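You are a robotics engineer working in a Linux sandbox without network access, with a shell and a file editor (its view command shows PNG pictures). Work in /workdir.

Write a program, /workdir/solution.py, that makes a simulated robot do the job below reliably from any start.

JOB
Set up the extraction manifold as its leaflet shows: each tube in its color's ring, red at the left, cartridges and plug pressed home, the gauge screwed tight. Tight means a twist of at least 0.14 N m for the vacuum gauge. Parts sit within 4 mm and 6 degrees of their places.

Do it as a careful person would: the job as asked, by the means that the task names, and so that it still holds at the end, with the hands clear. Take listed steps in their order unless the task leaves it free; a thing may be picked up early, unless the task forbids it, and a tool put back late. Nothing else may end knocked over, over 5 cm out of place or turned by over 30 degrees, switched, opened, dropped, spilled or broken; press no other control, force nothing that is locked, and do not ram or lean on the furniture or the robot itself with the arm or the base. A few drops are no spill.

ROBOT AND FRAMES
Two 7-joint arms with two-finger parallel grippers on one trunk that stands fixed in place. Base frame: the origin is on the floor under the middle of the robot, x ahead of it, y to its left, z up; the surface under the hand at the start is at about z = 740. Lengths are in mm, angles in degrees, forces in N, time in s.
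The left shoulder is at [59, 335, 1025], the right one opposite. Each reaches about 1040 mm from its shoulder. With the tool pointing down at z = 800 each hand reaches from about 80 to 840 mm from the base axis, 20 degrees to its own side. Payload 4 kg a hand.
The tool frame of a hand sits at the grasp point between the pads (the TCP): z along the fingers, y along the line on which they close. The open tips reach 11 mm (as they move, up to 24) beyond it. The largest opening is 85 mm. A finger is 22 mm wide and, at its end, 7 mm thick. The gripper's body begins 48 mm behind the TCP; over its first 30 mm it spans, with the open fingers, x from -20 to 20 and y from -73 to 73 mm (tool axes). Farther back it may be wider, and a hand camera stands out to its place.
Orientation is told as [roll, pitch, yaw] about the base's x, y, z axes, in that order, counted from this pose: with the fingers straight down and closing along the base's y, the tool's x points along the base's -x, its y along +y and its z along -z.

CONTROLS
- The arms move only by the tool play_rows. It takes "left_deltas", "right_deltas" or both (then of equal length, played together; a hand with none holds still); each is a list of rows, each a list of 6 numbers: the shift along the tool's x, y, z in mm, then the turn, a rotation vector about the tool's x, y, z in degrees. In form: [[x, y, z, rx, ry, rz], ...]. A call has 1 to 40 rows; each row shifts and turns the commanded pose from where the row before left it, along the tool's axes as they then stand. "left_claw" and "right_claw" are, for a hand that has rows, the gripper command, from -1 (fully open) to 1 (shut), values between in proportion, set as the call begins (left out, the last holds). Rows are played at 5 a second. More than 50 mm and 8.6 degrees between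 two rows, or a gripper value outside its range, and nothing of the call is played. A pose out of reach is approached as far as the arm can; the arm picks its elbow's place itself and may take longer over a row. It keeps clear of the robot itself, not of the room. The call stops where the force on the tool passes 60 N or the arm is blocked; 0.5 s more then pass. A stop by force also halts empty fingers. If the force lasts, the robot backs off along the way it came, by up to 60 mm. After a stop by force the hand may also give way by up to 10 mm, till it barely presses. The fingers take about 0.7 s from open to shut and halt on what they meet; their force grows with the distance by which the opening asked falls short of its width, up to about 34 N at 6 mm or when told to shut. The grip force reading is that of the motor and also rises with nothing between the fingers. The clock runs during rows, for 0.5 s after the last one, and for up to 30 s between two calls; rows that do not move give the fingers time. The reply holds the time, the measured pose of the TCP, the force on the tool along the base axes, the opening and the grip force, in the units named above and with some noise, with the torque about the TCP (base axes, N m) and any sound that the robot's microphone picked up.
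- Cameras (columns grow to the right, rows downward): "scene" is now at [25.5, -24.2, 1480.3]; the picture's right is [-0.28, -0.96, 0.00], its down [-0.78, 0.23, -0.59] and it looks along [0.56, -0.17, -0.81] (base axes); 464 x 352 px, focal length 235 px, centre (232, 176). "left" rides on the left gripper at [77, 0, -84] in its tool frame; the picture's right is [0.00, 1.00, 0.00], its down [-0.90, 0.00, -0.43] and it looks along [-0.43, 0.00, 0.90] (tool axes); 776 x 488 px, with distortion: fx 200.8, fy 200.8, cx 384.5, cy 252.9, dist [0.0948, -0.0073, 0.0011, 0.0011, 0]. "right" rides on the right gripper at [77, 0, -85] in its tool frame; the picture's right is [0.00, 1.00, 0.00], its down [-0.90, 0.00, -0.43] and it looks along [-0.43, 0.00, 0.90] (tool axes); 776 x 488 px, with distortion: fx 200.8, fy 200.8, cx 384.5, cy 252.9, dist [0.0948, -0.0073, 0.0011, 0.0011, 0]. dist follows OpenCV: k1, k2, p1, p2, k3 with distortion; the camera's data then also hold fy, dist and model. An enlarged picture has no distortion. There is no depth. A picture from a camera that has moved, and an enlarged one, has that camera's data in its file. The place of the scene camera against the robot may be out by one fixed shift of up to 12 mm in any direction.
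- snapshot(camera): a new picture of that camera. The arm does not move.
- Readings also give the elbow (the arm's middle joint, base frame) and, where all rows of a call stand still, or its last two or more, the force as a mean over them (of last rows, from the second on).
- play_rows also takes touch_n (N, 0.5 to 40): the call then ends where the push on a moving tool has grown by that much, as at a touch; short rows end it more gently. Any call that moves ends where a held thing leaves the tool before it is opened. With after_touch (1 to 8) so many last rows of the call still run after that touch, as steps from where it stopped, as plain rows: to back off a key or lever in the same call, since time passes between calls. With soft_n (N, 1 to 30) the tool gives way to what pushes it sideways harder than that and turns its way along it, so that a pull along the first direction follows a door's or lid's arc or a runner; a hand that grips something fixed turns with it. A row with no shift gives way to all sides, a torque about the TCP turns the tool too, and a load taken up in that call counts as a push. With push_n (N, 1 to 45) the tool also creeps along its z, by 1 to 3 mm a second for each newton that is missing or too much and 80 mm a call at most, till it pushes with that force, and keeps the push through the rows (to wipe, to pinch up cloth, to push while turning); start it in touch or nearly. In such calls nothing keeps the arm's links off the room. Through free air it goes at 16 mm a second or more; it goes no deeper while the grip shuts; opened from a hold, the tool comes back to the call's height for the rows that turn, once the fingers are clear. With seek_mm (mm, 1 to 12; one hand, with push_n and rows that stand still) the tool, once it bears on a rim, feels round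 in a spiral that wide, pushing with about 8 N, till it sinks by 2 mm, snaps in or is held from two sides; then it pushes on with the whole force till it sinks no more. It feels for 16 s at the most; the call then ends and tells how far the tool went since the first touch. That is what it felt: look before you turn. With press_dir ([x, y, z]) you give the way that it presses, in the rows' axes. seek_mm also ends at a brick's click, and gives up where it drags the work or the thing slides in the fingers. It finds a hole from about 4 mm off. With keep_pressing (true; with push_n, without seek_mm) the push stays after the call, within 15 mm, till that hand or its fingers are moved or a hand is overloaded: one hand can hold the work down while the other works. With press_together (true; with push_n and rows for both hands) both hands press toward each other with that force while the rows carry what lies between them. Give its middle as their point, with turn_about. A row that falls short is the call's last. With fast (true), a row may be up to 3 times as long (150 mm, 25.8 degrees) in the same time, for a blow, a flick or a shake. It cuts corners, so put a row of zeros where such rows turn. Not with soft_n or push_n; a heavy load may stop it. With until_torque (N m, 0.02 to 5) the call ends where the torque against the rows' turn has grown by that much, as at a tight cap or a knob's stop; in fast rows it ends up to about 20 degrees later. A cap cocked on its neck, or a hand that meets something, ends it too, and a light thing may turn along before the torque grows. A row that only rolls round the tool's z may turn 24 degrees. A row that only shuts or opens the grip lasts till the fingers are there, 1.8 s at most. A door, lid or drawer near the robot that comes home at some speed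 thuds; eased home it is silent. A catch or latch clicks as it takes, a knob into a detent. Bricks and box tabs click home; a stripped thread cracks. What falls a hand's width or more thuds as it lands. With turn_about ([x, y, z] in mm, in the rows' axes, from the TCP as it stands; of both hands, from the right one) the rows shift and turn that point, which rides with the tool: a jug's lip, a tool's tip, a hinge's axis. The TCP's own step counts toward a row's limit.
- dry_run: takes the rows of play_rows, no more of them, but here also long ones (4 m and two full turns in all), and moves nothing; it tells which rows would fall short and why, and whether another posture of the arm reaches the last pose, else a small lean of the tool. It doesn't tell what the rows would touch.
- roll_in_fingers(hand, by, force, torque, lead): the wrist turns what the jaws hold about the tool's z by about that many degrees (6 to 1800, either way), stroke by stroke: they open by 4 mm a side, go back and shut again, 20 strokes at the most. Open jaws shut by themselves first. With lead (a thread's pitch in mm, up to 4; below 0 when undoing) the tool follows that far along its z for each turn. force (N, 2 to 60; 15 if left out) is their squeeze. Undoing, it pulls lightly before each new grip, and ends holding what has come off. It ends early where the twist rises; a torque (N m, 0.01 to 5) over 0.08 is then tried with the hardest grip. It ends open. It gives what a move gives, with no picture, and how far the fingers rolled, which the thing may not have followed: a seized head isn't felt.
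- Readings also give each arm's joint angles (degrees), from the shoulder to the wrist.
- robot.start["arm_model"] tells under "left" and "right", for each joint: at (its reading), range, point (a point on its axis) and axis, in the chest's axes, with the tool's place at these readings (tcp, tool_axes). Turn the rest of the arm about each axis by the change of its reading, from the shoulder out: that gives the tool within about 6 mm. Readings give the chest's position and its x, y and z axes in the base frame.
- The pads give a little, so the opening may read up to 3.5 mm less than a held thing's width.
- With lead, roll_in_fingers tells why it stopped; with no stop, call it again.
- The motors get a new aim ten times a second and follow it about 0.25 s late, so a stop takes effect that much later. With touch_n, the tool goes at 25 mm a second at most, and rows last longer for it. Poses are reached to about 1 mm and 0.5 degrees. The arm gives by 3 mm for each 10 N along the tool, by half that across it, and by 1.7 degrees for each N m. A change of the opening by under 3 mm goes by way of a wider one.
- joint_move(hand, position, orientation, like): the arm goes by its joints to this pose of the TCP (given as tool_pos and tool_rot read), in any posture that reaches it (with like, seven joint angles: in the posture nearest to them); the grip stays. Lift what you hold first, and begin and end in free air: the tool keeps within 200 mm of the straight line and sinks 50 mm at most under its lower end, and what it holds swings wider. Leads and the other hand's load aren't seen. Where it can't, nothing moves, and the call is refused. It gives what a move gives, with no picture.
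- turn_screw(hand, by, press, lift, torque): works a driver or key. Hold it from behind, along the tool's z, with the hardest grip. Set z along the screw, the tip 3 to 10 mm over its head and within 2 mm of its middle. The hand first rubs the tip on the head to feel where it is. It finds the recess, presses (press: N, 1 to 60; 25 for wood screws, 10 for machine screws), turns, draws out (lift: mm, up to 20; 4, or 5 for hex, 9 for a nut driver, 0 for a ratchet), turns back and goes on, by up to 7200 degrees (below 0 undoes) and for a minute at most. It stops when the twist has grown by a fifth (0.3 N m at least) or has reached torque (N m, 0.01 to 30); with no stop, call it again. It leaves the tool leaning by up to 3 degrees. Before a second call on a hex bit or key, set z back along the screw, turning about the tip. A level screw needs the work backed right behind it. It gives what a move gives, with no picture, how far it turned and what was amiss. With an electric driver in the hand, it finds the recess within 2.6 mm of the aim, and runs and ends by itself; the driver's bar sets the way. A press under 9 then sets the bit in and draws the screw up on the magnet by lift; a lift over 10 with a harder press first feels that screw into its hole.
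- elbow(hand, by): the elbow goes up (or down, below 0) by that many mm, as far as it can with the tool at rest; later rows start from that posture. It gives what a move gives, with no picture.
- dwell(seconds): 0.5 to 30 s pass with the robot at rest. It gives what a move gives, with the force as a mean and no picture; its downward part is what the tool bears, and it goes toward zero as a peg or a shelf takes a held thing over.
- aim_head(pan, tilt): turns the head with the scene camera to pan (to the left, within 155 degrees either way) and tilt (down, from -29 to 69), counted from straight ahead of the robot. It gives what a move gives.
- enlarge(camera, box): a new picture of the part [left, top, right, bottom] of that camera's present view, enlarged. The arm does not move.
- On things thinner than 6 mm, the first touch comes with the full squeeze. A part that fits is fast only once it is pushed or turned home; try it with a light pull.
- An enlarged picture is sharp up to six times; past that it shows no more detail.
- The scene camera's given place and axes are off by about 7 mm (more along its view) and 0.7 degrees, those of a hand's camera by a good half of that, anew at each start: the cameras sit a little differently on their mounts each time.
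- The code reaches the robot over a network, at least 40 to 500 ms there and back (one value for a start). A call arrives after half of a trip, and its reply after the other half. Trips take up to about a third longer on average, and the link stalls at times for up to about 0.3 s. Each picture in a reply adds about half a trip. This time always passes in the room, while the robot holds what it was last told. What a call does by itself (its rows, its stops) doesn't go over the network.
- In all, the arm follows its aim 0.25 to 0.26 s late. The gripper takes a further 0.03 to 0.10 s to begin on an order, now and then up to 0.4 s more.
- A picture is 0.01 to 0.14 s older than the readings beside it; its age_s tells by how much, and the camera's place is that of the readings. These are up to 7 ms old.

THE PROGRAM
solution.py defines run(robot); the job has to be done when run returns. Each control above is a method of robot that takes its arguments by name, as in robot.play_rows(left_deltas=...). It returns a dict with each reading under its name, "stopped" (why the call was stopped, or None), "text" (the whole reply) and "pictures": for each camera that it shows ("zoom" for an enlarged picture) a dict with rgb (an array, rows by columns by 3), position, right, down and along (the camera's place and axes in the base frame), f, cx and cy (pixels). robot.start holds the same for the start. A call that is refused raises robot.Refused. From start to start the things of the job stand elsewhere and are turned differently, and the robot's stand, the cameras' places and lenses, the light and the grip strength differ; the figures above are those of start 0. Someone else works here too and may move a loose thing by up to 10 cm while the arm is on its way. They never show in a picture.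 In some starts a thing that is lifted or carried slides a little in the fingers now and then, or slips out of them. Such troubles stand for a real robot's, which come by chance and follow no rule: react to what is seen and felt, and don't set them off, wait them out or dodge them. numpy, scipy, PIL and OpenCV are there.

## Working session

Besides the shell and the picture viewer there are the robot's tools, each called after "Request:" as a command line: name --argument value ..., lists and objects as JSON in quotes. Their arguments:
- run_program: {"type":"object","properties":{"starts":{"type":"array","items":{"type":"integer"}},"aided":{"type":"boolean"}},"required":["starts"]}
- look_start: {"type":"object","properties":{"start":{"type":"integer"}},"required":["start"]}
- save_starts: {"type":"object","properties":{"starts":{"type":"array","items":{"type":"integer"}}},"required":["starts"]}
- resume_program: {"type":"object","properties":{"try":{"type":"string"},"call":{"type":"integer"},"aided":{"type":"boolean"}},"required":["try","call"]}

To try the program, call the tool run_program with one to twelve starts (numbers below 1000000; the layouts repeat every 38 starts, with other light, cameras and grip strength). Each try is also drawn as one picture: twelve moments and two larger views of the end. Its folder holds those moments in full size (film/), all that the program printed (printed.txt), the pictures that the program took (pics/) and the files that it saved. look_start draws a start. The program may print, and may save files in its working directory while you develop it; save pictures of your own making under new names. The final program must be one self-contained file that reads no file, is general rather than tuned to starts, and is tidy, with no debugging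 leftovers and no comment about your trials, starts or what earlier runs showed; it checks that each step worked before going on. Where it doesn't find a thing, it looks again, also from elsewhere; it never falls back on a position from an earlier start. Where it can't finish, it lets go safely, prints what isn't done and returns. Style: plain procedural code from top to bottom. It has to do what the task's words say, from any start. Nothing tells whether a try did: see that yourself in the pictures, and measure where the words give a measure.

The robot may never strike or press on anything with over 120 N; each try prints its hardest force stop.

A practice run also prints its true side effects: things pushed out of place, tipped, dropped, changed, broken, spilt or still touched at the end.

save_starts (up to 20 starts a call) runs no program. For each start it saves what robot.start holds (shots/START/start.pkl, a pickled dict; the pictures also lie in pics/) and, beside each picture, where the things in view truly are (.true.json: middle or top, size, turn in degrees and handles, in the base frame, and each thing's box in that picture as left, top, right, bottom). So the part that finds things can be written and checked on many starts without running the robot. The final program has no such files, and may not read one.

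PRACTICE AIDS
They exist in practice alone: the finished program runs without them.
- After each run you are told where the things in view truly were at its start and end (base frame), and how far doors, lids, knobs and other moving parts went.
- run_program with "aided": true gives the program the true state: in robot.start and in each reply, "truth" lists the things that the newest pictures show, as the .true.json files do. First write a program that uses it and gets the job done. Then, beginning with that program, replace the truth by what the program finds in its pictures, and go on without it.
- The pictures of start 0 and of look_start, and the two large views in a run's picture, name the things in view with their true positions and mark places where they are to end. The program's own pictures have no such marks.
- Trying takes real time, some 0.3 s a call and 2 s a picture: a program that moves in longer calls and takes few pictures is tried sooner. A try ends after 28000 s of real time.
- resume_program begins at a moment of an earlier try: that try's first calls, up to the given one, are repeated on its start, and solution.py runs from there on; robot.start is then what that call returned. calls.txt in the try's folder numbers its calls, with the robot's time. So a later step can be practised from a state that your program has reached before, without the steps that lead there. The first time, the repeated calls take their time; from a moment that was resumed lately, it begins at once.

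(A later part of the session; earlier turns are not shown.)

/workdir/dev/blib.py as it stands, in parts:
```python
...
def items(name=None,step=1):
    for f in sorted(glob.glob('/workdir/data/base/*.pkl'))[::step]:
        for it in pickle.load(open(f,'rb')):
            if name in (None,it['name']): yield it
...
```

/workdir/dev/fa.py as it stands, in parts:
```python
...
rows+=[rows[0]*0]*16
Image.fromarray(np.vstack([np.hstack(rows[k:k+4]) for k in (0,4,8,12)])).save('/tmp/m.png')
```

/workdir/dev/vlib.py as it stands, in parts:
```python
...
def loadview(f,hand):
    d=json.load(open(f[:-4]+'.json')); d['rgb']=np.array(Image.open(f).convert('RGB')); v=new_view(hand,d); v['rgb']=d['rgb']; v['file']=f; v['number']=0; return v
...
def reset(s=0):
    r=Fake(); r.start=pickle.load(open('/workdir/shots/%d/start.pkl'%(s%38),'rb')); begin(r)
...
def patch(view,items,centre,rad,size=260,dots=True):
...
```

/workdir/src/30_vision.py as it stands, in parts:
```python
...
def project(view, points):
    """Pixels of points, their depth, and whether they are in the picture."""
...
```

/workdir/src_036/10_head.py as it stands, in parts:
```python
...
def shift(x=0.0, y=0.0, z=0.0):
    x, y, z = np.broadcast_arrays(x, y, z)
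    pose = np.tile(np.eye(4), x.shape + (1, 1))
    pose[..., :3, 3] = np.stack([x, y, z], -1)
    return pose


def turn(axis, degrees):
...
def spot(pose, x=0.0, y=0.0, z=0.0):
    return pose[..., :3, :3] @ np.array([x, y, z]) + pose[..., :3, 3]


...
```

Request:
run_program --starts '[190,191,192,193,194,195,197,198,199,201,202,203]'

```text
start 190: the program ran to its end; ended at 1167 s after 461 calls; force stops 0; side effects: none; picture: runs/038_start190/film.png
truly, at the start (base frame, mm): glass manifold tank middle [553.0, -139.0, 788.0], turned -84.0 degrees; tube rack middle [501.0, -419.0, 780.0], turned -116.0 degrees; manifold lid middle [685.0, -145.0, 767.0], turned -85.0 degrees; red collection tube middle [613.0, 111.0, 782.0], turned -95.0 degrees; yellow collection tube middle [525.0, 119.0, 782.0], turned -95.0 degrees; green collection tube middle [656.0, 107.0, 782.0], turned -95.0 degrees; blue collection tube middle [569.0, 115.0, 782.0], turned -95.0 degrees; extraction cartridge middle [379.0, -71.0, 749.0], turned -80.0 degrees; extraction cartridge middle [567.0, 68.0, 782.0], turned -95.0 degrees; extraction cartridge middle [611.0, 65.0, 782.0], turned -95.0 degrees; extraction cartridge middle [701.0, -8.0, 749.0], turned 110.0 degrees; vacuum gauge middle [706.0, 102.0, 770.0], turned -95.0 degrees; vent plug middle [726.0, -31.0, 748.0], turned -168.0 degrees; parts holder middle [614.0, 86.0, 756.0], turned -95.0 degrees; manifold leaflet middle [856.0, -156.0, 873.0], turned -88.0 degrees; blue t-shirt middle [468.0, 607.0, 784.0], its own corners (two of the hem, then the upper outer ends) [[562.0, 616.0, 744.0], [458.0, 588.0, 742.0], [549.0, 736.0, 752.0], [537.0, 547.0, 741.0]], the middle of its top edge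 [357.0, 640.0, 744.0], 12% lying open
truly, at the end (base frame, mm): glass manifold tank middle [553.0, -139.0, 788.0], turned -84.0 degrees; tube rack middle [549.0, -113.0, 794.0], turned -83.0 degrees; manifold lid middle [549.0, -113.0, 844.0], turned -84.0 degrees; red collection tube middle [543.0, -56.0, 795.0], turned -74.0 degrees; yellow collection tube middle [547.0, -93.0, 795.0], turned -134.0 degrees; green collection tube middle [551.0, -131.0, 795.0], turned -133.0 degrees; blue collection tube middle [555.0, -170.0, 795.0], turned -88.0 degrees; extraction cartridge middle [543.0, -56.0, 899.0], turned -39.0 degrees; extraction cartridge middle [556.0, -170.0, 899.0], turned -145.0 degrees; extraction cartridge middle [547.0, -94.0, 899.0], turned -138.0 degrees; extraction cartridge middle [551.0, -132.0, 899.0], turned 76.0 degrees; vacuum gauge middle [539.0, -248.0, 800.0], turned -17.0 degrees; vent plug middle [591.0, -242.0, 796.0], turned -88.0 degrees; cover nut middle [575.0, -672.0, 847.0], turned -90.0 degrees; pump head cover middle [575.0, -730.0, 838.0], turned -90.0 degrees; blue t-shirt middle [468.0, 607.0, 784.0], its own corners (two of the hem, then the upper outer ends) [[562.0, 616.0, 744.0], [458.0, 588.0, 742.0], [549.0, 736.0, 752.0], [537.0, 547.0, 741.0]], the middle of its top edge [357.0, 640.0, 744.0], 12% lying open
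Trying again: the cartridge 4 is not where it was.
The manifold is set up; the gauge is tight at 0.20 N m.

start 191: the program ran to its end; ended at 1137 s after 386 calls; force stops 0; side effects: none; picture: runs/038_start191/film.png
truly, at the start (base frame, mm): glass manifold tank middle [574.0, -142.0, 788.0], turned -58.0 degrees; tube rack middle [560.0, -423.0, 780.0], turned -34.0 degrees; manifold lid middle [736.0, -60.0, 767.0], turned 91.0 degrees; red collection tube middle [648.0, 155.0, 782.0], turned -90.0 degrees; yellow collection tube middle [560.0, 154.0, 782.0], turned -90.0 degrees; green collection tube middle [692.0, 155.0, 782.0], turned -90.0 degrees; blue collection tube middle [604.0, 155.0, 782.0], turned -90.0 degrees; extraction cartridge middle [375.0, 27.0, 749.0], turned -117.0 degrees; extraction cartridge middle [594.0, 27.0, 749.0], turned 89.0 degrees; extraction cartridge middle [650.0, 109.0, 782.0], turned -90.0 degrees; extraction cartridge middle [694.0, 109.0, 782.0], turned -90.0 degrees; vacuum gauge middle [730.0, 232.0, 758.0], turned -122.0 degrees; vent plug middle [742.0, 107.0, 765.0], turned -90.0 degrees; parts holder middle [652.0, 131.0, 756.0], turned -90.0 degrees
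truly, at the end (base frame, mm): glass manifold tank middle [574.0, -142.0, 788.0], turned -58.0 degrees; tube rack middle [560.0, -120.0, 794.0], turned -58.0 degrees; manifold lid middle [771.0, -118.0, 767.0], turned 93.0 degrees; red collection tube middle [530.0, -72.0, 795.0], turned -42.0 degrees; yellow collection tube middle [550.0, -104.0, 795.0], turned -103.0 degrees; green collection tube middle [570.0, -137.0, 795.0], turned -42.0 degrees; blue collection tube middle [591.0, -169.0, 795.0], turned -163.0 degrees; extraction cartridge middle [375.0, 27.0, 749.0], turned -117.0 degrees; extraction cartridge middle [594.0, 27.0, 749.0], turned 89.0 degrees; extraction cartridge middle [650.0, 109.0, 782.0], turned -89.0 degrees; extraction cartridge middle [694.0, 109.0, 782.0], turned -90.0 degrees; vacuum gauge middle [730.0, 232.0, 758.0], turned -122.0 degrees; vent plug middle [742.0, 107.0, 765.0], turned -90.0 degrees; cover nut middle [625.0, -622.0, 847.0], turned -90.0 degrees; pump head cover middle [625.0, -680.0, 838.0], turned -90.0 degrees; rotor spider middle [619.0, -680.0, 833.0], turned -90.0 degrees
Trying again: the lid is not where it was.
Trying again: no grip reaches the lid.
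Trying again: no grip reaches the lid.
Trying again: no grip reaches the lid.
Trying again: no grip reaches the lid.
Trying again: no grip reaches the lid.
Trying again: no grip reaches the lid.
Trying again: no grip reaches the lid.
Trying again: no grip reaches the lid.
Trying again: no grip reaches the lid.
Trying again: no grip reaches the lid.
Trying again: no grip reaches the lid.
Trying again: no grip reaches the lid.
Trying again: no grip reaches the lid.
Not done: the lid in its place, the cartridge 1 in its place, the cartridge 2 in its place, the cartridge 3 in its place, the cartridge 4 in its place, the plug in its place, the gauge in its place, the gauge screwed tight.

start 192: the program ran to its end; ended at 1030 s after 442 calls; force stops 0; side effects: none; picture: runs/038_start192/film.png
truly, at the start (base frame, mm): glass manifold tank middle [385.0, -120.0, 788.0], turned 41.0 degrees; tube rack middle [625.0, -387.0, 780.0], turned -52.0 degrees; manifold lid middle [638.0, -195.0, 767.0], turned -163.0 degrees; red collection tube middle [605.0, 98.0, 782.0], turned -90.0 degrees; yellow collection tube middle [517.0, 98.0, 782.0], turned -90.0 degrees; green collection tube middle [649.0, 98.0, 782.0], turned -90.0 degrees; blue collection tube middle [561.0, 98.0, 782.0], turned -90.0 degrees; extraction cartridge middle [438.0, 85.0, 749.0], turned -3.0 degrees; extraction cartridge middle [563.0, 52.0, 782.0], turned -90.0 degrees; extraction cartridge middle [607.0, 52.0, 782.0], turned -90.0 degrees; extraction cartridge middle [651.0, 52.0, 782.0], turned -90.0 degrees; vacuum gauge middle [742.0, 188.0, 758.0], turned -137.0 degrees; vent plug middle [743.0, 39.0, 754.0], turned 78.0 degrees; parts holder middle [609.0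, 74.0, 756.0], turned -90.0 degrees; blue t-shirt middle [468.0, 608.0, 784.0], its own corners (two of the hem, then the upper outer ends) [[562.0, 616.0, 744.0], [457.0, 588.0, 742.0], [548.0, 736.0, 752.0], [537.0, 548.0, 741.0]], the middle of its top edge [357.0, 640.0, 744.0], 12% lying open
truly, at the end (base frame, mm): glass manifold tank middle [385.0, -120.0, 788.0], turned 41.0 degrees; tube rack middle [366.0, -138.0, 794.0], turned 42.0 degrees; manifold lid middle [364.0, -138.0, 844.0], turned -139.0 degrees; red collection tube middle [324.0, -176.0, 795.0], turned 160.0 degrees; yellow collection tube middle [351.0, -150.0, 795.0], turned -94.0 degrees; green collection tube middle [380.0, -125.0, 795.0], turned 13.0 degrees; blue collection tube middle [408.0, -100.0, 795.0], turned 11.0 degrees; extraction cartridge middle [322.0, -175.0, 899.0], turned -170.0 degrees; extraction cartridge middle [379.0, -125.0, 899.0], turned -17.0 degrees; extraction cartridge middle [407.0, -100.0, 899.0], turned -63.0 degrees; extraction cartridge middle [350.0, -150.0, 899.0], turned -53.0 degrees; vacuum gauge middle [483.0, -68.0, 800.0], turned 153.0 degrees; cover nut middle [575.0, -672.0, 847.0], turned -90.0 degrees; pump head cover middle [575.0, -730.0, 838.0], turned -90.0 degrees; blue t-shirt middle [468.0, 608.0, 784.0], its own corners (two of the hem, then the upper outer ends) [[562.0, 616.0, 744.0], [457.0, 588.0, 742.0], [548.0, 736.0, 752.0], [537.0, 548.0, 741.0]], the middle of its top edge [357.0, 640.0, 744.0], 12% lying open; rotor spider middle [569.0, -730.0, 833.0], turned -90.0 degrees
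Trying again: the rack has slipped out of the fingers.
The manifold is set up; the gauge is tight at 0.20 N m.

start 193: the program ran to its end; ended at 985 s after 438 calls; force stops 0; side effects: none; picture: runs/038_start193/film.png
truly, at the start (base frame, mm): glass manifold tank middle [558.0, -125.0, 788.0], turned 78.0 degrees; tube rack middle [624.0, -392.0, 780.0], turned -168.0 degrees; manifold lid middle [694.0, -159.0, 767.0], turned 87.0 degrees; red collection tube middle [655.0, 148.0, 782.0], turned -90.0 degrees; yellow collection tube middle [567.0, 148.0, 782.0], turned -90.0 degrees; green collection tube middle [699.0, 148.0, 782.0], turned -90.0 degrees; blue collection tube middle [611.0, 148.0, 782.0], turned -90.0 degrees; extraction cartridge middle [424.0, 30.0, 749.0], turned -134.0 degrees; extraction cartridge middle [613.0, 102.0, 782.0], turned -90.0 degrees; extraction cartridge middle [679.0, 45.0, 751.0], turned -171.0 degrees; vacuum gauge middle [817.0, 163.0, 758.0], turned -164.0 degrees; parts holder middle [659.0, 124.0, 756.0], turned -90.0 degrees
truly, at the end (base frame, mm): glass manifold tank middle [558.0, -125.0, 788.0], turned 78.0 degrees; tube rack middle [553.0, -151.0, 794.0], turned 78.0 degrees; manifold lid middle [552.0, -152.0, 844.0], turned 78.0 degrees; red collection tube middle [541.0, -206.0, 795.0], turned -165.0 degrees; yellow collection tube middle [549.0, -170.0, 795.0], turned -147.0 degrees; green collection tube middle [557.0, -133.0, 795.0], turned -86.0 degrees; blue collection tube middle [565.0, -95.0, 795.0], turned -101.0 degrees; extraction cartridge middle [540.0, -208.0, 899.0], turned -174.0 degrees; extraction cartridge middle [548.0, -170.0, 899.0], turned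 -89.0 degrees; extraction cartridge middle [556.0, -133.0, 899.0], turned 109.0 degrees; extraction cartridge middle [563.0, -96.0, 899.0], turned -64.0 degrees; vacuum gauge middle [605.0, -25.0, 800.0], turned 148.0 degrees; cover nut middle [625.0, -622.0, 847.0], turned -90.0 degrees; pump head cover middle [625.0, -680.0, 838.0], turned -90.0 degrees; rotor spider middle [619.0, -680.0, 833.0], turned -90.0 degrees; cover nut middle [625.0, -738.0, 847.0], turned -90.0 degrees
Trying again: the lid is not where it was.
The manifold is set up; the gauge is tight at 0.20 N m.

start 194: the program ran to its end; ended at 1052 s after 413 calls; force stops 0; side effects: none; picture: runs/038_start194/film.png
truly, at the start (base frame, mm): glass manifold tank middle [539.0, -93.0, 788.0], turned -86.0 degrees; tube rack middle [405.0, -329.0, 780.0], turned -86.0 degrees; manifold lid middle [658.0, -72.0, 767.0], turned -85.0 degrees; red collection tube middle [622.0, 165.0, 782.0], turned -75.0 degrees; yellow collection tube middle [537.0, 142.0, 782.0], turned -75.0 degrees; green collection tube middle [665.0, 177.0, 782.0], turned -75.0 degrees; blue collection tube middle [580.0, 153.0, 782.0], turned -75.0 degrees; extraction cartridge middle [403.0, -6.0, 749.0], turned -138.0 degrees; extraction cartridge middle [594.0, 109.0, 782.0], turned -75.0 degrees; extraction cartridge middle [636.0, 121.0, 782.0], turned -75.0 degrees; extraction cartridge middle [679.0, 133.0, 782.0], turned -75.0 degrees; vacuum gauge middle [713.0, 190.0, 770.0], turned -75.0 degrees; vent plug middle [737.0, 118.0, 755.0], turned -174.0 degrees; parts holder middle [632.0, 143.0, 756.0], turned -75.0 degrees; manifold leaflet middle [830.0, -161.0, 873.0], turned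 -91.0 degrees
truly, at the end (base frame, mm): glass manifold tank middle [539.0, -93.0, 788.0], turned -86.0 degrees; tube rack middle [536.0, -67.0, 794.0], turned -85.0 degrees; manifold lid middle [538.0, -67.0, 844.0], turned -86.0 degrees; red collection tube middle [531.0, -10.0, 795.0], turned -55.0 degrees; yellow collection tube middle [535.0, -48.0, 795.0], turned -103.0 degrees; green collection tube middle [538.0, -85.0, 795.0], turned -106.0 degrees; blue collection tube middle [540.0, -124.0, 795.0], turned -57.0 degrees; extraction cartridge middle [542.0, -124.0, 899.0], turned -179.0 degrees; extraction cartridge middle [537.0, -48.0, 899.0], turned -76.0 degrees; extraction cartridge middle [534.0, -10.0, 899.0], turned -71.0 degrees; extraction cartridge middle [539.0, -86.0, 899.0], turned -86.0 degrees; vacuum gauge middle [521.0, -202.0, 800.0], turned -46.0 degrees; vent plug middle [573.0, -198.0, 796.0], turned -65.0 degrees; cover nut middle [575.0, -622.0, 847.0], turned -90.0 degrees; pump head cover middle [575.0, -680.0, 838.0], turned -90.0 degrees; rotor spider middle [569.0, -680.0, 833.0], turned -90.0 degrees
The manifold is set up; the gauge is tight at 0.20 N m.

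start 195: the program ran to its end; ended at 1050 s after 477 calls; force stops 0; side effects: none; picture: runs/038_start195/film.png
truly, at the start (base frame, mm): glass manifold tank middle [518.0, -129.0, 788.0], turned 93.0 degrees; tube rack middle [514.0, -392.0, 780.0], turned 125.0 degrees; manifold lid middle [656.0, -156.0, 767.0], turned -76.0 degrees; red collection tube middle [605.0, 148.0, 782.0], turned -90.0 degrees; yellow collection tube middle [517.0, 148.0, 782.0], turned -90.0 degrees; green collection tube middle [649.0, 148.0, 782.0], turned -90.0 degrees; blue collection tube middle [561.0, 148.0, 782.0], turned -90.0 degrees; extraction cartridge middle [403.0, 73.0, 749.0], turned 110.0 degrees; extraction cartridge middle [563.0, 102.0, 782.0], turned -90.0 degrees; extraction cartridge middle [607.0, 102.0, 782.0], turned -90.0 degrees; extraction cartridge middle [674.0, 50.0, 749.0], turned -82.0 degrees; vacuum gauge middle [701.0, 222.0, 758.0], turned 52.0 degrees; vent plug middle [730.0, 86.0, 749.0], turned -107.0 degrees; parts holder middle [609.0, 124.0, 756.0], turned -90.0 degrees
truly, at the end (base frame, mm): glass manifold tank middle [519.0, -129.0, 788.0], turned 93.0 degrees; tube rack middle [519.0, -157.0, 794.0], turned 94.0 degrees; manifold lid middle [519.0, -155.0, 844.0], turned -87.0 degrees; red collection tube middle [523.0, -215.0, 795.0], turned -86.0 degrees; yellow collection tube middle [521.0, -177.0, 795.0], turned -117.0 degrees; green collection tube middle [518.0, -139.0, 795.0], turned -26.0 degrees; blue collection tube middle [516.0, -99.0, 795.0], turned -86.0 degrees; extraction cartridge middle [518.0, -136.0, 899.0], turned 2.0 degrees; extraction cartridge middle [520.0, -174.0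, 899.0], turned -92.0 degrees; extraction cartridge middle [516.0, -98.0, 899.0], turned -74.0 degrees; extraction cartridge middle [522.0, -212.0, 899.0], turned -103.0 degrees; vacuum gauge middle [538.0, -21.0, 800.0], turned 32.0 degrees; vent plug middle [486.0, -24.0, 796.0], turned 89.0 degrees; cover nut middle [575.0, -622.0, 847.0], turned -90.0 degrees; pump head cover middle [575.0, -680.0, 838.0], turned -90.0 degrees; rotor spider middle [569.0, -680.0, 833.0], turned -90.0 degrees
Trying again: the fingers did not get hold of the cartridge 3.
The manifold is set up; the gauge is tight at 0.22 N m.

start 197: the program ran to its end; ended at 1059 s after 456 calls; force stops 0; side effects: none; picture: runs/038_start197/film.png
truly, at the start (base frame, mm): glass manifold tank middle [493.0, -244.0, 788.0], turned 114.0 degrees; tube rack middle [666.0, -502.0, 780.0], turned -17.0 degrees; manifold lid middle [697.0, -302.0, 767.0], turned -75.0 degrees; red collection tube middle [643.0, 46.0, 782.0], turned -92.0 degrees; yellow collection tube middle [555.0, 48.0, 782.0], turned -92.0 degrees; green collection tube middle [687.0, 45.0, 782.0], turned -92.0 degrees; blue collection tube middle [599.0, 47.0, 782.0], turned -92.0 degrees; extraction cartridge middle [385.0, -35.0, 749.0], turned -139.0 degrees; extraction cartridge middle [600.0, 0.0, 782.0], turned -92.0 degrees; extraction cartridge middle [644.0, 0.0, 782.0], turned -92.0 degrees; extraction cartridge middle [688.0, -2.0, 782.0], turned -92.0 degrees; vacuum gauge middle [737.0, 43.0, 770.0], turned -92.0 degrees; vent plug middle [755.0, 1.0, 759.0], turned -79.0 degrees; parts holder middle [647.0, 22.0, 756.0], turned -92.0 degrees
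truly, at the end (base frame, mm): glass manifold tank middle [492.0, -243.0, 788.0], turned 114.0 degrees; tube rack middle [502.0, -268.0, 794.0], turned 114.0 degrees; manifold lid middle [503.0, -269.0, 844.0], turned -66.0 degrees; red collection tube middle [526.0, -320.0, 795.0], turned -136.0 degrees; yellow collection tube middle [509.0, -286.0, 795.0], turned -112.0 degrees; green collection tube middle [494.0, -251.0, 795.0], turned 6.0 degrees; blue collection tube middle [480.0, -215.0, 795.0], turned -68.0 degrees; extraction cartridge middle [511.0, -287.0, 899.0], turned -87.0 degrees; extraction cartridge middle [526.0, -322.0, 900.0], turned -89.0 degrees; extraction cartridge middle [479.0, -217.0, 900.0], turned -142.0 degrees; extraction cartridge middle [495.0, -252.0, 899.0], turned -76.0 degrees; vacuum gauge middle [472.0, -135.0, 800.0], turned 178.0 degrees; vent plug middle [424.0, -157.0, 796.0], turned 95.0 degrees; blue t-shirt middle [518.0, 558.0, 784.0], its own corners (two of the hem, then the upper outer ends) [[612.0, 566.0, 744.0], [507.0, 538.0, 742.0], [598.0, 686.0, 752.0], [587.0, 498.0, 741.0]], the middle of its top edge [407.0, 590.0, 744.0], 12% lying open; cover nut middle [625.0, -722.0, 847.0], turned -90.0 degrees; pump head cover middle [625.0, -780.0, 838.0], turned -90.0 degrees
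Trying again: the fingers did not get hold of the cartridge 4.
The manifold is set up; the gauge is tight at 0.20 N m.

start 198: the program ran to its end; ended at 1055 s after 463 calls; force stops 0; side effects: none; picture: runs/038_start198/film.png
truly, at the start (base frame, mm): glass manifold tank middle [489.0, -116.0, 788.0], turned -177.0 degrees; tube rack middle [614.0, -319.0, 780.0], turned 95.0 degrees; manifold lid middle [745.0, -107.0, 767.0], turned -90.0 degrees; red collection tube middle [655.0, 148.0, 782.0], turned -90.0 degrees; yellow collection tube middle [567.0, 148.0, 782.0], turned -90.0 degrees; green collection tube middle [699.0, 148.0, 782.0], turned -90.0 degrees; blue collection tube middle [611.0, 148.0, 782.0], turned -90.0 degrees; extraction cartridge middle [431.0, 47.0, 749.0], turned 31.0 degrees; extraction cartridge middle [587.0, 40.0, 749.0], turned 120.0 degrees; extraction cartridge middle [657.0, 102.0, 782.0], turned -90.0 degrees; extraction cartridge middle [682.0, 58.0, 749.0], turned 50.0 degrees; vacuum gauge middle [766.0, 204.0, 758.0], turned 32.0 degrees; vent plug middle [767.0, 79.0, 753.0], turned -36.0 degrees; parts holder middle [659.0, 124.0, 756.0], turned -90.0 degrees; manifold leaflet middle [910.0, -152.0, 873.0], turned -94.0 degrees
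truly, at the end (base frame, mm): glass manifold tank middle [489.0, -116.0, 788.0], turned -177.0 degrees; tube rack middle [516.0, -115.0, 794.0], turned -178.0 degrees; manifold lid middle [516.0, -114.0, 844.0], turned 3.0 degrees; red collection tube middle [573.0, -113.0, 795.0], turned -104.0 degrees; yellow collection tube middle [535.0, -115.0, 795.0], turned -133.0 degrees; green collection tube middle [496.0, -115.0, 795.0], turned -148.0 degrees; blue collection tube middle [458.0, -117.0, 795.0], turned 18.0 degrees; extraction cartridge middle [497.0, -114.0, 899.0], turned 163.0 degrees; extraction cartridge middle [535.0, -113.0, 899.0], turned -180.0 degrees; extraction cartridge middle [573.0, -111.0, 899.0], turned -77.0 degrees; extraction cartridge middle [459.0, -116.0, 899.0], turned 173.0 degrees; vacuum gauge middle [380.0, -95.0, 800.0], turned -55.0 degrees; vent plug middle [383.0, -147.0, 796.0], turned 46.0 degrees; cover nut middle [625.0, -622.0, 847.0], turned -90.0 degrees; pump head cover middle [625.0, -680.0, 838.0], turned -90.0 degrees; rotor spider middle [619.0, -680.0, 833.0], turned -90.0 degrees
The manifold is set up; the gauge is tight at 0.19 N m.

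start 199: the program ran to its end; ended at 940 s after 429 calls; force stops 0; side effects: none; picture: runs/038_start199/film.png
truly, at the start (base frame, mm): glass manifold tank middle [450.0, -165.0, 788.0], turned 0.0 degrees; tube rack middle [479.0, -395.0, 780.0], turned 135.0 degrees; manifold lid middle [670.0, -190.0, 767.0], turned 96.0 degrees; red collection tube middle [605.0, 98.0, 782.0], turned -90.0 degrees; yellow collection tube middle [517.0, 98.0, 782.0], turned -90.0 degrees; green collection tube middle [649.0, 98.0, 782.0], turned -90.0 degrees; blue collection tube middle [561.0, 98.0, 782.0], turned -90.0 degrees; extraction cartridge middle [402.0, 13.0, 749.0], turned 0.0 degrees; extraction cartridge middle [470.0, -33.0, 749.0], turned 29.0 degrees; extraction cartridge middle [552.0, -45.0, 749.0], turned 65.0 degrees; extraction cartridge middle [670.0, -12.0, 749.0], turned 158.0 degrees; vacuum gauge middle [707.0, 161.0, 758.0], turned -10.0 degrees; vent plug middle [735.0, 34.0, 754.0], turned -3.0 degrees; parts holder middle [609.0, 74.0, 756.0], turned -90.0 degrees
truly, at the end (base frame, mm): glass manifold tank middle [450.0, -165.0, 788.0], turned 0.0 degrees; tube rack middle [423.0, -164.0, 794.0], turned 0.0 degrees; manifold lid middle [423.0, -166.0, 844.0], turned -180.0 degrees; red collection tube middle [365.0, -164.0, 795.0], turned 91.0 degrees; yellow collection tube middle [403.0, -165.0, 795.0], turned -157.0 degrees; green collection tube middle [441.0, -165.0, 795.0], turned -45.0 degrees; blue collection tube middle [479.0, -165.0, 795.0], turned -59.0 degrees; extraction cartridge middle [480.0, -166.0, 899.0], turned 177.0 degrees; extraction cartridge middle [404.0, -166.0, 899.0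], turned -167.0 degrees; extraction cartridge middle [365.0, -166.0, 899.0], turned -149.0 degrees; extraction cartridge middle [442.0, -166.0, 899.0], turned -165.0 degrees; vacuum gauge middle [557.0, -191.0, 800.0], turned 144.0 degrees; vent plug middle [557.0, -139.0, 796.0], turned -123.0 degrees; cover nut middle [575.0, -672.0, 847.0], turned -90.0 degrees; pump head cover middle [575.0, -730.0, 838.0], turned -90.0 degrees; blue t-shirt middle [468.0, 608.0, 784.0], its own corners (two of the hem, then the upper outer ends) [[562.0, 616.0, 744.0], [457.0, 588.0, 742.0], [548.0, 736.0, 752.0], [537.0, 548.0, 741.0]], the middle of its top edge [357.0, 640.0, 744.0], 12% lying open
The manifold is set up; the gauge is tight at 0.22 N m.

start 201: the program ran to its end; ended at 968 s after 448 calls; force stops 0; side effects: none; picture: runs/038_start201/film.png
truly, at the start (base frame, mm): glass manifold tank middle [526.0, -124.0, 788.0], turned -91.0 degrees; tube rack middle [501.0, -351.0, 780.0], turned -34.0 degrees; manifold lid middle [673.0, -173.0, 767.0], turned -81.0 degrees; red collection tube middle [605.0, 98.0, 782.0], turned -90.0 degrees; yellow collection tube middle [517.0, 98.0, 782.0], turned -90.0 degrees; green collection tube middle [649.0, 98.0, 782.0], turned -90.0 degrees; blue collection tube middle [561.0, 98.0, 782.0], turned -90.0 degrees; extraction cartridge middle [377.0, -81.0, 749.0], turned 148.0 degrees; extraction cartridge middle [563.0, 51.0, 782.0], turned -90.0 degrees; extraction cartridge middle [643.0, -12.0, 749.0], turned 74.0 degrees; extraction cartridge middle [651.0, 52.0, 782.0], turned -90.0 degrees; vacuum gauge middle [669.0, 164.0, 758.0], turned -116.0 degrees; vent plug middle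 [725.0, 16.0, 748.0], turned 18.0 degrees; parts holder middle [609.0, 74.0, 756.0], turned -90.0 degrees; manifold leaflet middle [858.0, -230.0, 873.0], turned -87.0 degrees
truly, at the end (base frame, mm): glass manifold tank middle [526.0, -124.0, 788.0], turned -91.0 degrees; tube rack middle [527.0, -97.0, 794.0], turned -91.0 degrees; manifold lid middle [527.0, -97.0, 844.0], turned -91.0 degrees; red collection tube middle [528.0, -40.0, 795.0], turned 180.0 degrees; yellow collection tube middle [527.0, -78.0, 795.0], turned -120.0 degrees; green collection tube middle [527.0, -116.0, 795.0], turned -29.0 degrees; blue collection tube middle [525.0, -154.0, 795.0], turned -91.0 degrees; extraction cartridge middle [528.0, -78.0, 899.0], turned 123.0 degrees; extraction cartridge middle [527.0, -154.0, 899.0], turned -125.0 degrees; extraction cartridge middle [527.0, -116.0, 899.0], turned 178.0 degrees; extraction cartridge middle [528.0, -40.0, 899.0], turned -75.0 degrees; vacuum gauge middle [498.0, -230.0, 800.0], turned -93.0 degrees; vent plug middle [550.0, -231.0, 796.0], turned 168.0 degrees; cover nut middle [575.0, -672.0, 847.0], turned -90.0 degrees; pump head cover middle [575.0, -730.0, 838.0], turned -90.0 degrees; blue t-shirt middle [468.0, 607.0, 784.0], its own corners (two of the hem, then the upper outer ends) [[562.0, 616.0, 744.0], [458.0, 588.0, 742.0], [549.0, 736.0, 752.0], [537.0, 547.0, 741.0]], the middle of its top edge [357.0, 640.0, 744.0], 12% lying open
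The manifold is set up; the gauge is tight at 0.20 N m.

start 202: the program ran to its end; ended at 1046 s after 458 calls; force stops 0; side effects: none; picture: runs/038_start202/film.png
truly, at the start (base frame, mm): glass manifold tank middle [502.0, -195.0, 788.0], turned 133.0 degrees; tube rack middle [716.0, -192.0, 780.0], turned -70.0 degrees; manifold lid middle [674.0, 274.0, 767.0], turned 5.0 degrees; red collection tube middle [655.0, 148.0, 782.0], turned -90.0 degrees; yellow collection tube middle [567.0, 148.0, 782.0], turned -90.0 degrees; green collection tube middle [699.0, 148.0, 782.0], turned -90.0 degrees; blue collection tube middle [611.0, 148.0, 782.0], turned -90.0 degrees; extraction cartridge middle [548.0, 62.0, 749.0], turned 100.0 degrees; extraction cartridge middle [613.0, 102.0, 782.0], turned -90.0 degrees; extraction cartridge middle [610.0, -36.0, 749.0], turned 96.0 degrees; extraction cartridge middle [701.0, 102.0, 782.0], turned -90.0 degrees; vacuum gauge middle [823.0, 189.0, 758.0], turned 166.0 degrees; vent plug middle [786.0, 113.0, 754.0], turned 176.0 degrees; parts holder middle [659.0, 124.0, 756.0], turned -90.0 degrees
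truly, at the end (base frame, mm): glass manifold tank middle [502.0, -195.0, 788.0], turned 133.0 degrees; tube rack middle [521.0, -213.0, 794.0], turned 133.0 degrees; manifold lid middle [520.0, -214.0, 844.0], turned -47.0 degrees; red collection tube middle [560.0, -255.0, 795.0], turned -138.0 degrees; yellow collection tube middle [534.0, -227.0, 795.0], turned -168.0 degrees; green collection tube middle [509.0, -199.0, 795.0], turned -93.0 degrees; blue collection tube middle [483.0, -171.0, 795.0], turned -77.0 degrees; extraction cartridge middle [507.0, -200.0, 899.0], turned -49.0 degrees; extraction cartridge middle [559.0, -256.0, 900.0], turned -93.0 degrees; extraction cartridge middle [533.0, -228.0, 899.0], turned -21.0 degrees; extraction cartridge middle [481.0, -173.0, 900.0], turned -113.0 degrees; vacuum gauge middle [448.0, -99.0, 800.0], turned 91.0 degrees; vent plug middle [410.0, -134.0, 796.0], turned 144.0 degrees; cover nut middle [625.0, -622.0, 847.0], turned -90.0 degrees; pump head cover middle [625.0, -680.0, 838.0], turned -90.0 degrees; rotor spider middle [619.0, -680.0, 833.0], turned -90.0 degrees
The manifold is set up; the gauge is tight at 0.23 N m.

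start 203: the program ran to its end; ended at 960 s after 419 calls; force stops 0; side effects: none; picture: runs/038_start203/film.png
truly, at the start (base frame, mm): glass manifold tank middle [414.0, -160.0, 788.0], turned 11.0 degrees; tube rack middle [500.0, -289.0, 780.0], turned 3.0 degrees; manifold lid middle [666.0, -134.0, 767.0], turned -92.0 degrees; red collection tube middle [582.0, 128.0, 782.0], turned -87.0 degrees; yellow collection tube middle [494.0, 123.0, 782.0], turned -87.0 degrees; green collection tube middle [626.0, 131.0, 782.0], turned -87.0 degrees; blue collection tube middle [538.0, 126.0, 782.0], turned -87.0 degrees; extraction cartridge middle [515.0, -29.0, 749.0], turned 11.0 degrees; extraction cartridge middle [542.0, 79.0, 782.0], turned -87.0 degrees; extraction cartridge middle [580.0, 57.0, 752.0], turned 112.0 degrees; extraction cartridge middle [691.0, -7.0, 749.0], turned -163.0 degrees; vacuum gauge middle [709.0, 132.0, 758.0], turned 7.0 degrees; parts holder middle [587.0, 105.0, 756.0], turned -87.0 degrees; blue t-shirt middle [468.0, 607.0, 784.0], its own corners (two of the hem, then the upper outer ends) [[562.0, 616.0, 744.0], [458.0, 588.0, 742.0], [549.0, 736.0, 752.0], [537.0, 547.0, 741.0]], the middle of its top edge [357.0, 640.0, 744.0], 12% lying open
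truly, at the end (base frame, mm): glass manifold tank middle [414.0, -160.0, 788.0], turned 11.0 degrees; tube rack middle [388.0, -166.0, 794.0], turned 10.0 degrees; manifold lid middle [388.0, -166.0, 844.0], turned 11.0 degrees; red collection tube middle [332.0, -177.0, 795.0], turned 104.0 degrees; yellow collection tube middle [369.0, -170.0, 795.0], turned -31.0 degrees; green collection tube middle [407.0, -163.0, 795.0], turned -31.0 degrees; blue collection tube middle [444.0, -155.0, 795.0], turned -15.0 degrees; extraction cartridge middle [444.0, -155.0, 899.0], turned -156.0 degrees; extraction cartridge middle [407.0, -162.0, 899.0], turned -62.0 degrees; extraction cartridge middle [369.0, -170.0, 899.0], turned 58.0 degrees; extraction cartridge middle [332.0, -177.0, 899.0], turned -155.0 degrees; vacuum gauge middle [524.0, -166.0, 800.0], turned 174.0 degrees; vent plug middle [515.0, -115.0, 796.0], turned -59.0 degrees; cover nut middle [575.0, -672.0, 847.0], turned -90.0 degrees; pump head cover middle [575.0, -730.0, 838.0], turned -90.0 degrees; blue t-shirt middle [468.0, 607.0, 784.0], its own corners (two of the hem, then the upper outer ends) [[562.0, 616.0, 744.0], [458.0, 588.0, 742.0], [549.0, 736.0, 752.0], [537.0, 547.0, 741.0]], the middle of its top edge [357.0, 640.0, 744.0], 12% lying open
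The manifold is set up; the gauge is tight at 0.19 N m.
```

View /workdir/runs/038_start191/film.png

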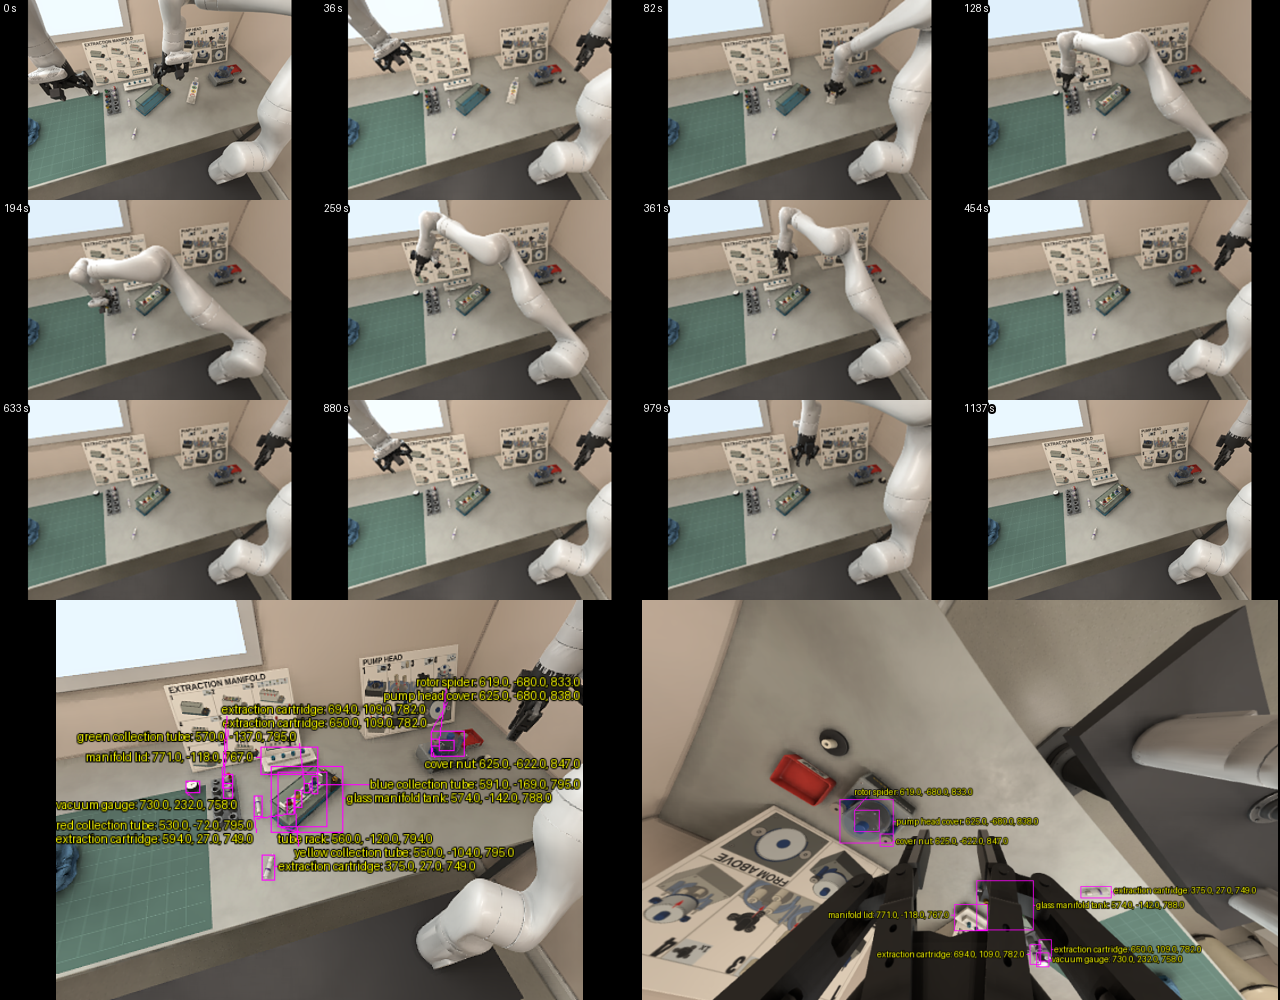

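```bash
cd /workdir; ls runs/038_start192/film runs/038_start192/pics | tr '\n' ' '; cat dev/mont.py; cat dev/r1.py dev/vlib.py; cat dev/p1.py | head -30
```

```text
runs/038_start192/film: 00_0s.png 01_44s.png 02_86s.png 03_137s.png 04_174s.png 05_255s.png 06_316s.png 07_444s.png 08_551s.png 09_765s.png 10_893s.png 11_1030s.png  runs/038_start192/pics: 000_left.json 000_left.png 000_right.json 000_right.png 000_scene.json 000_scene.png 004_zoom.json 004_zoom.png 007_zoom.json 007_zoom.png 009_zoom.json 009_zoom.png 012_zoom.json 012_zoom.png 016_zoom.json 016_zoom.png 019_zoom.json 019_zoom.png 022_zoom.json 022_zoom.png 024_zoom.json 024_zoom.png 031_zoom.json 031_zoom.png 042_zoom.json 042_zoom.png 047_zoom.json 047_zoom.png 049_zoom.json 049_zoom.png 052_zoom.json 052_zoom.png 056_zoom.json 056_zoom.png 058_zoom.json 058_zoom.png 061_zoom.json 061_zoom.png 063_zoom.json 063_zoom.png 069_zoom.json 069_zoom.png 081_zoom.json 081_zoom.png 082_zoom.json 082_zoom.png 090_zoom.json 090_zoom.png 097_zoom.json 097_zoom.png 108_zoom.json 108_zoom.png 109_zoom.json 109_zoom.png 117_zoom.json 117_zoom.png 124_zoom.json 124_zoom.png 135_zoom.json 135_zoom.png 136_zoom.json 136_zoom.png 144_zoom.json 144_zoom.png 151_zoom.json 151_zoom.png 161_zoom.json 161_zoom.png 162_zoom.json 162_zoom.png 170_zoom.json 170_zoom.png 177_zoom.json 177_zoom.png 187_zoom.json 187_zoom.png 188_zoom.json 188_zoom.png 196_zoom.json 196_zoom.png 202_zoom.json 202_zoom.png 213_zoom.json 213_zoom.png 214_zoom.json 214_zoom.png 222_zoom.json 222_zoom.png 230_zoom.json 230_zoom.png 238_zoom.json 238_zoom.png 239_zoom.json 239_zoom.png 254_zoom.json 254_zoom.png 263_zoom.json 263_zoom.png 264_zoom.json 264_zoom.png 278_zoom.json 278_zoom.png 287_zoom.json 287_zoom.png 288_zoom.json 288_zoom.png 302_zoom.json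 302_zoom.png 313_zoom.json 313_zoom.png 314_zoom.json 314_zoom.png 330_zoom.json 330_zoom.png 339_zoom.json 339_zoom.png 340_zoom.json 340_zoom.png 355_zoom.json 355_zoom.png 365_zoom.json 365_zoom.png 366_zoom.json 366_zoom.png 373_zoom.json 373_zoom.png 379_zoom.json 379_zoom.png 475_zoom.json 475_zoom.png 477_zoom.json 477_zoom.png 480_zoom.json 480_zoom.png 482_zoom.json 482_zoom.png 485_zoom.json 485_zoom.png 488_zoom.json 488_zoom.png 490_zoom.json 490_zoom.png 492_zoom.json 492_zoom.png import sys
from PIL import Image, ImageDraw
def mont(files, out, cols=3, rot=0, size=None):
    ims=[Image.open(f).convert('RGB').rotate(rot) for f in files]
    if size: ims=[i.resize((size,int(i.height*size/i.width)),Image.LANCZOS) for i in ims]
    W=max(i.width for i in ims); H=max(i.height for i in ims)
    rows=(len(ims)+cols-1)//cols
    im=Image.new('RGB',(W*cols,H*rows))
    for k,i in enumerate(ims):
        ImageDraw.Draw(i).text((3,3),'/'.join(files[k].split('/')[-3::2]),fill=(255,255,0))
        im.paste(i,((k%cols)*W,(k//cols)*H))
    im.save(out)
if __name__=='__main__':
    out,cols,rot,size=sys.argv[1],int(sys.argv[2]),int(sys.argv[3]),int(sys.argv[4])
    mont(sys.argv[5:],out,cols,rot,size or None)
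exec(open('/workdir/dev/vlib.py').read())
run=sys.argv[1]
D=pickle.load(open('/workdir/runs/%s/dumps.pkl'%run,'rb'))
reset(int(run.split('start')[1]))
def load(n):
    d=[d for d in D if d['number']==n][0]
    things.clear(); things.update(d['things']); state.update(d['state']); state.setdefault('missed',[]); return d
def pics(n):
    return [f for f in sorted(glob.glob('/workdir/runs/%s/pics/*.png'%run))]
def viewof(n):
    d=load(n); k=[x['number'] for x in D].index(n)
    fs=[f for f in sorted(glob.glob('/workdir/runs/%s/pics/*zoom*.png'%run))]
    v=loadview(fs[k],d['hand']); v['number']=n
    state['reply']=dict(state['reply']); 
    h=d['hand']; state['reply'][h+'_tool_pos']=spot(d['tool']); state['reply'][h+'_tool_rot']=Rotation.from_matrix((d['tool']@FINGERS_DOWN)[:3,:3]).as_euler('xyz',degrees=True); state['reply'][h+'_gripper_width']=d['opening']
    return v,d
import sys,glob,json,pickle,time
sys.path.insert(0,'/workdir')
from dev.truth import truth
from PIL import Image
for f in sorted(glob.glob('/workdir/src/*.py')): exec(compile(open(f).read(),f,'exec'))
np.set_printoptions(suppress=True,precision=2,linewidth=200)
VERBOSE=[False]
def log(*a):
    if VERBOSE[0]: print(*a)
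def note_fit(*a): pass
def loadview(f,hand):
    d=json.load(open(f[:-4]+'.json')); d['rgb']=np.array(Image.open(f).convert('RGB')); v=new_view(hand,d); v['rgb']=d['rgb']; v['file']=f; v['number']=0; return v
def survey_views(s): return [loadview(f,'right' if i<4 else 'left') for i,f in enumerate(sorted(glob.glob('/workdir/data/s%d/*.png'%s)))]
class Fake: pass
def reset(s=0):
    r=Fake(); r.start=pickle.load(open('/workdir/shots/%d/start.pkl'%(s%38),'rb')); begin(r)
def overlay(view,items,scale=1,dots=True):
    im=cv2.resize(view['rgb'],None,fx=scale,fy=scale,interpolation=cv2.INTER_CUBIC)
    for kind,pose in items if dots else []:
        e=find_edges(KINDS[kind]['outline'],pose,view,2.0); _,p,_,_,_,sh=trace(KINDS[kind]['outline'],pose,view)
        for u,w in zip(p[sh],e['hits']):
            good=w>.4
            cv2.circle(im,tuple(np.round(((u+.5)*scale-.5)*16).astype(int)),22,(0,255,0) if good else (255,0,255),-1,cv2.LINE_AA,4)
    return im
def patch(view,items,centre,rad,size=260,dots=True):
    px,d,_=project(view,np.array(centre,float)); r=rad*view['f']/d; k=size/(2*r)
    M=np.array([[k,0,size/2-k*px[0]],[0,k,size/2-k*px[1]]]); im=cv2.warpAffine(view['rgb'],M,(size,size),flags=cv2.INTER_CUBIC)
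    for kind,pose in items if dots else []:
        e=find_edges(KINDS[kind]['outline'],pose,view,2.0); _,p,_,_,_,sh=trace(KINDS[kind]['outline'],pose,view)
        for u,w in zip(p[sh],e['hits']):
            good=w>.4
            cv2.circle(im,tuple(np.round((M@np.r_[u,1])*16).astype(int)),20,(0,255,0) if good else (255,0,255),-1,cv2.LINE_AA,4)
    return im
STARTS=[3,6,8,12,15,17,22,26,27,30]
exec(open('/workdir/dev/vlib.py').read())
import os
for s in map(int,sys.argv[1:]):
    reset(s); t=time.time(); f='data/world%d.pkl'%s
    if os.path.exists(f): things.update(pickle.load(open(f,'rb'))); miss=[]
    else:
        V=survey_views(s); calibrate(V); search_leaflet(V); miss=refresh(V); pickle.dump(things,open(f,'wb'))
    line='%d miss %s %.0fs:'%(s,miss,time.time()-t); t=time.time()
    for names in STEPS:
        for _ in names:
            todo=[n for n in names if not is_placed(n) and n in things]
            if not todo: continue
            plans=[plan_pick(n,free_seats(n),KINDS[kind_of(n)]['rise']) for n in todo]; p=min(plans,key=lambda p:p['cost'])
            if leaning_on(todo[0]): line+=" LEAN%.1f"%choose_pick(todo)["cost"]
            if p['cost']==np.inf:
                n=todo[0]; pl,on=waiting_places(n); p=plan_pick(n,pl,60,on); line+=' %s:INF(%.1f)'%(n[:3],p['cost']); things[n]=free_seats(n)[0]; state['placed'].append(n); continue
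            n=p['name']; state.update(held=n,hand=p['hand'],width=p['width'],grip=inverse(p['tool'])@things[n])
            seats=free_seats(n); k,j=plan_put(seats,KINDS[kind_of(n)]['rise']); a=state['grip'][:3,2]
            line+=' %s:%s%.1f/%d'%(n[:3],p['hand'][0],p['cost'],round(np.degrees(np.arctan2(a[0],-a[2]))))+('F' if p['width']==22 else '')
            things[n]=seats[k]; state['held']=None; state['placed'].append(n)
    try: h,tool,j,a=plan_strokes(); line+=' screw:%s%d/%.0f'%(h[0],a,180-tilt_of(tool))
    except Setback: line+=' NOSCREW'
    print(line,'%.0fs'%(time.time()-t),flush=True)
```

```bash
cd /workdir; mkdir -p data/keep; cp -r runs/038_start191 data/keep/; cat > /tmp/pl.py <<'EOF'
exec(open('/workdir/dev/vlib.py').read())
rows=[]
for s,(tx,ty,yaw) in {192:(385,-120,41),193:(558,-125,78)}.items():
    reset(s); T=shift(tx,ty,740)@turn('z',yaw)@shift(-27); c=spot(T,134,0,55)
    fs=sorted(glob.glob('/workdir/runs/038_start%d/pics/*zoom.png'%s))[-8:]
    V=[loadview(f,'right') for f in fs]; V=[v for v in V if project(v,c)[2]]
    V.sort(key=lambda v:project(v,c)[1]); rows.append(np.hstack([patch(v,[],c,75,300) for v in V[:3]]))
Image.fromarray(np.vstack(rows)).save('/tmp/m.png')
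EOF
python /tmp/pl.py; ls data data/surv | head -80 | tr '\n' ' '; cat dev/truth.py
```

```text
data: base cal.pkl held keep s12 s15 s17 s22 s26 s27 s3 s30 s6 s8 small_cartridge.pkl small_gauge.pkl small_plug,gauge.pkl small_tube.pkl surv world12.pkl world15.pkl world17.pkl world22.pkl world26.pkl world27.pkl world3.pkl world30.pkl world6.pkl world8.pkl x010 x013 x014 x015 x016  data/surv: 022_start38 022_start41 022_start44 022_start45 022_start48 022_start50 022_start51 022_start53 022_start55 022_start64 022_start67 022_start68 023_start38 023_start39 023_start40 023_start42 023_start43 023_start44 023_start46 023_start47 023_start49 023_start50 023_start52 023_start53 027_start45 027_start48 027_start51 027_start54 027_start55 027_start56 027_start57 027_start58 027_start59 027_start60 027_start61 027_start62 028_start63 028_start65 028_start66 028_start69 028_start70 028_start71 028_start72 import json
def truth(s):
    seen={}
    for c in ['scene','left','right']:
        d=json.load(open(f'/workdir/shots/{s}/pics/000_{c}.true.json'))
        for t in d['things']:
            seen[(t['name'],tuple(t.get('centre',[])))]=t
    return list(seen.values())
```

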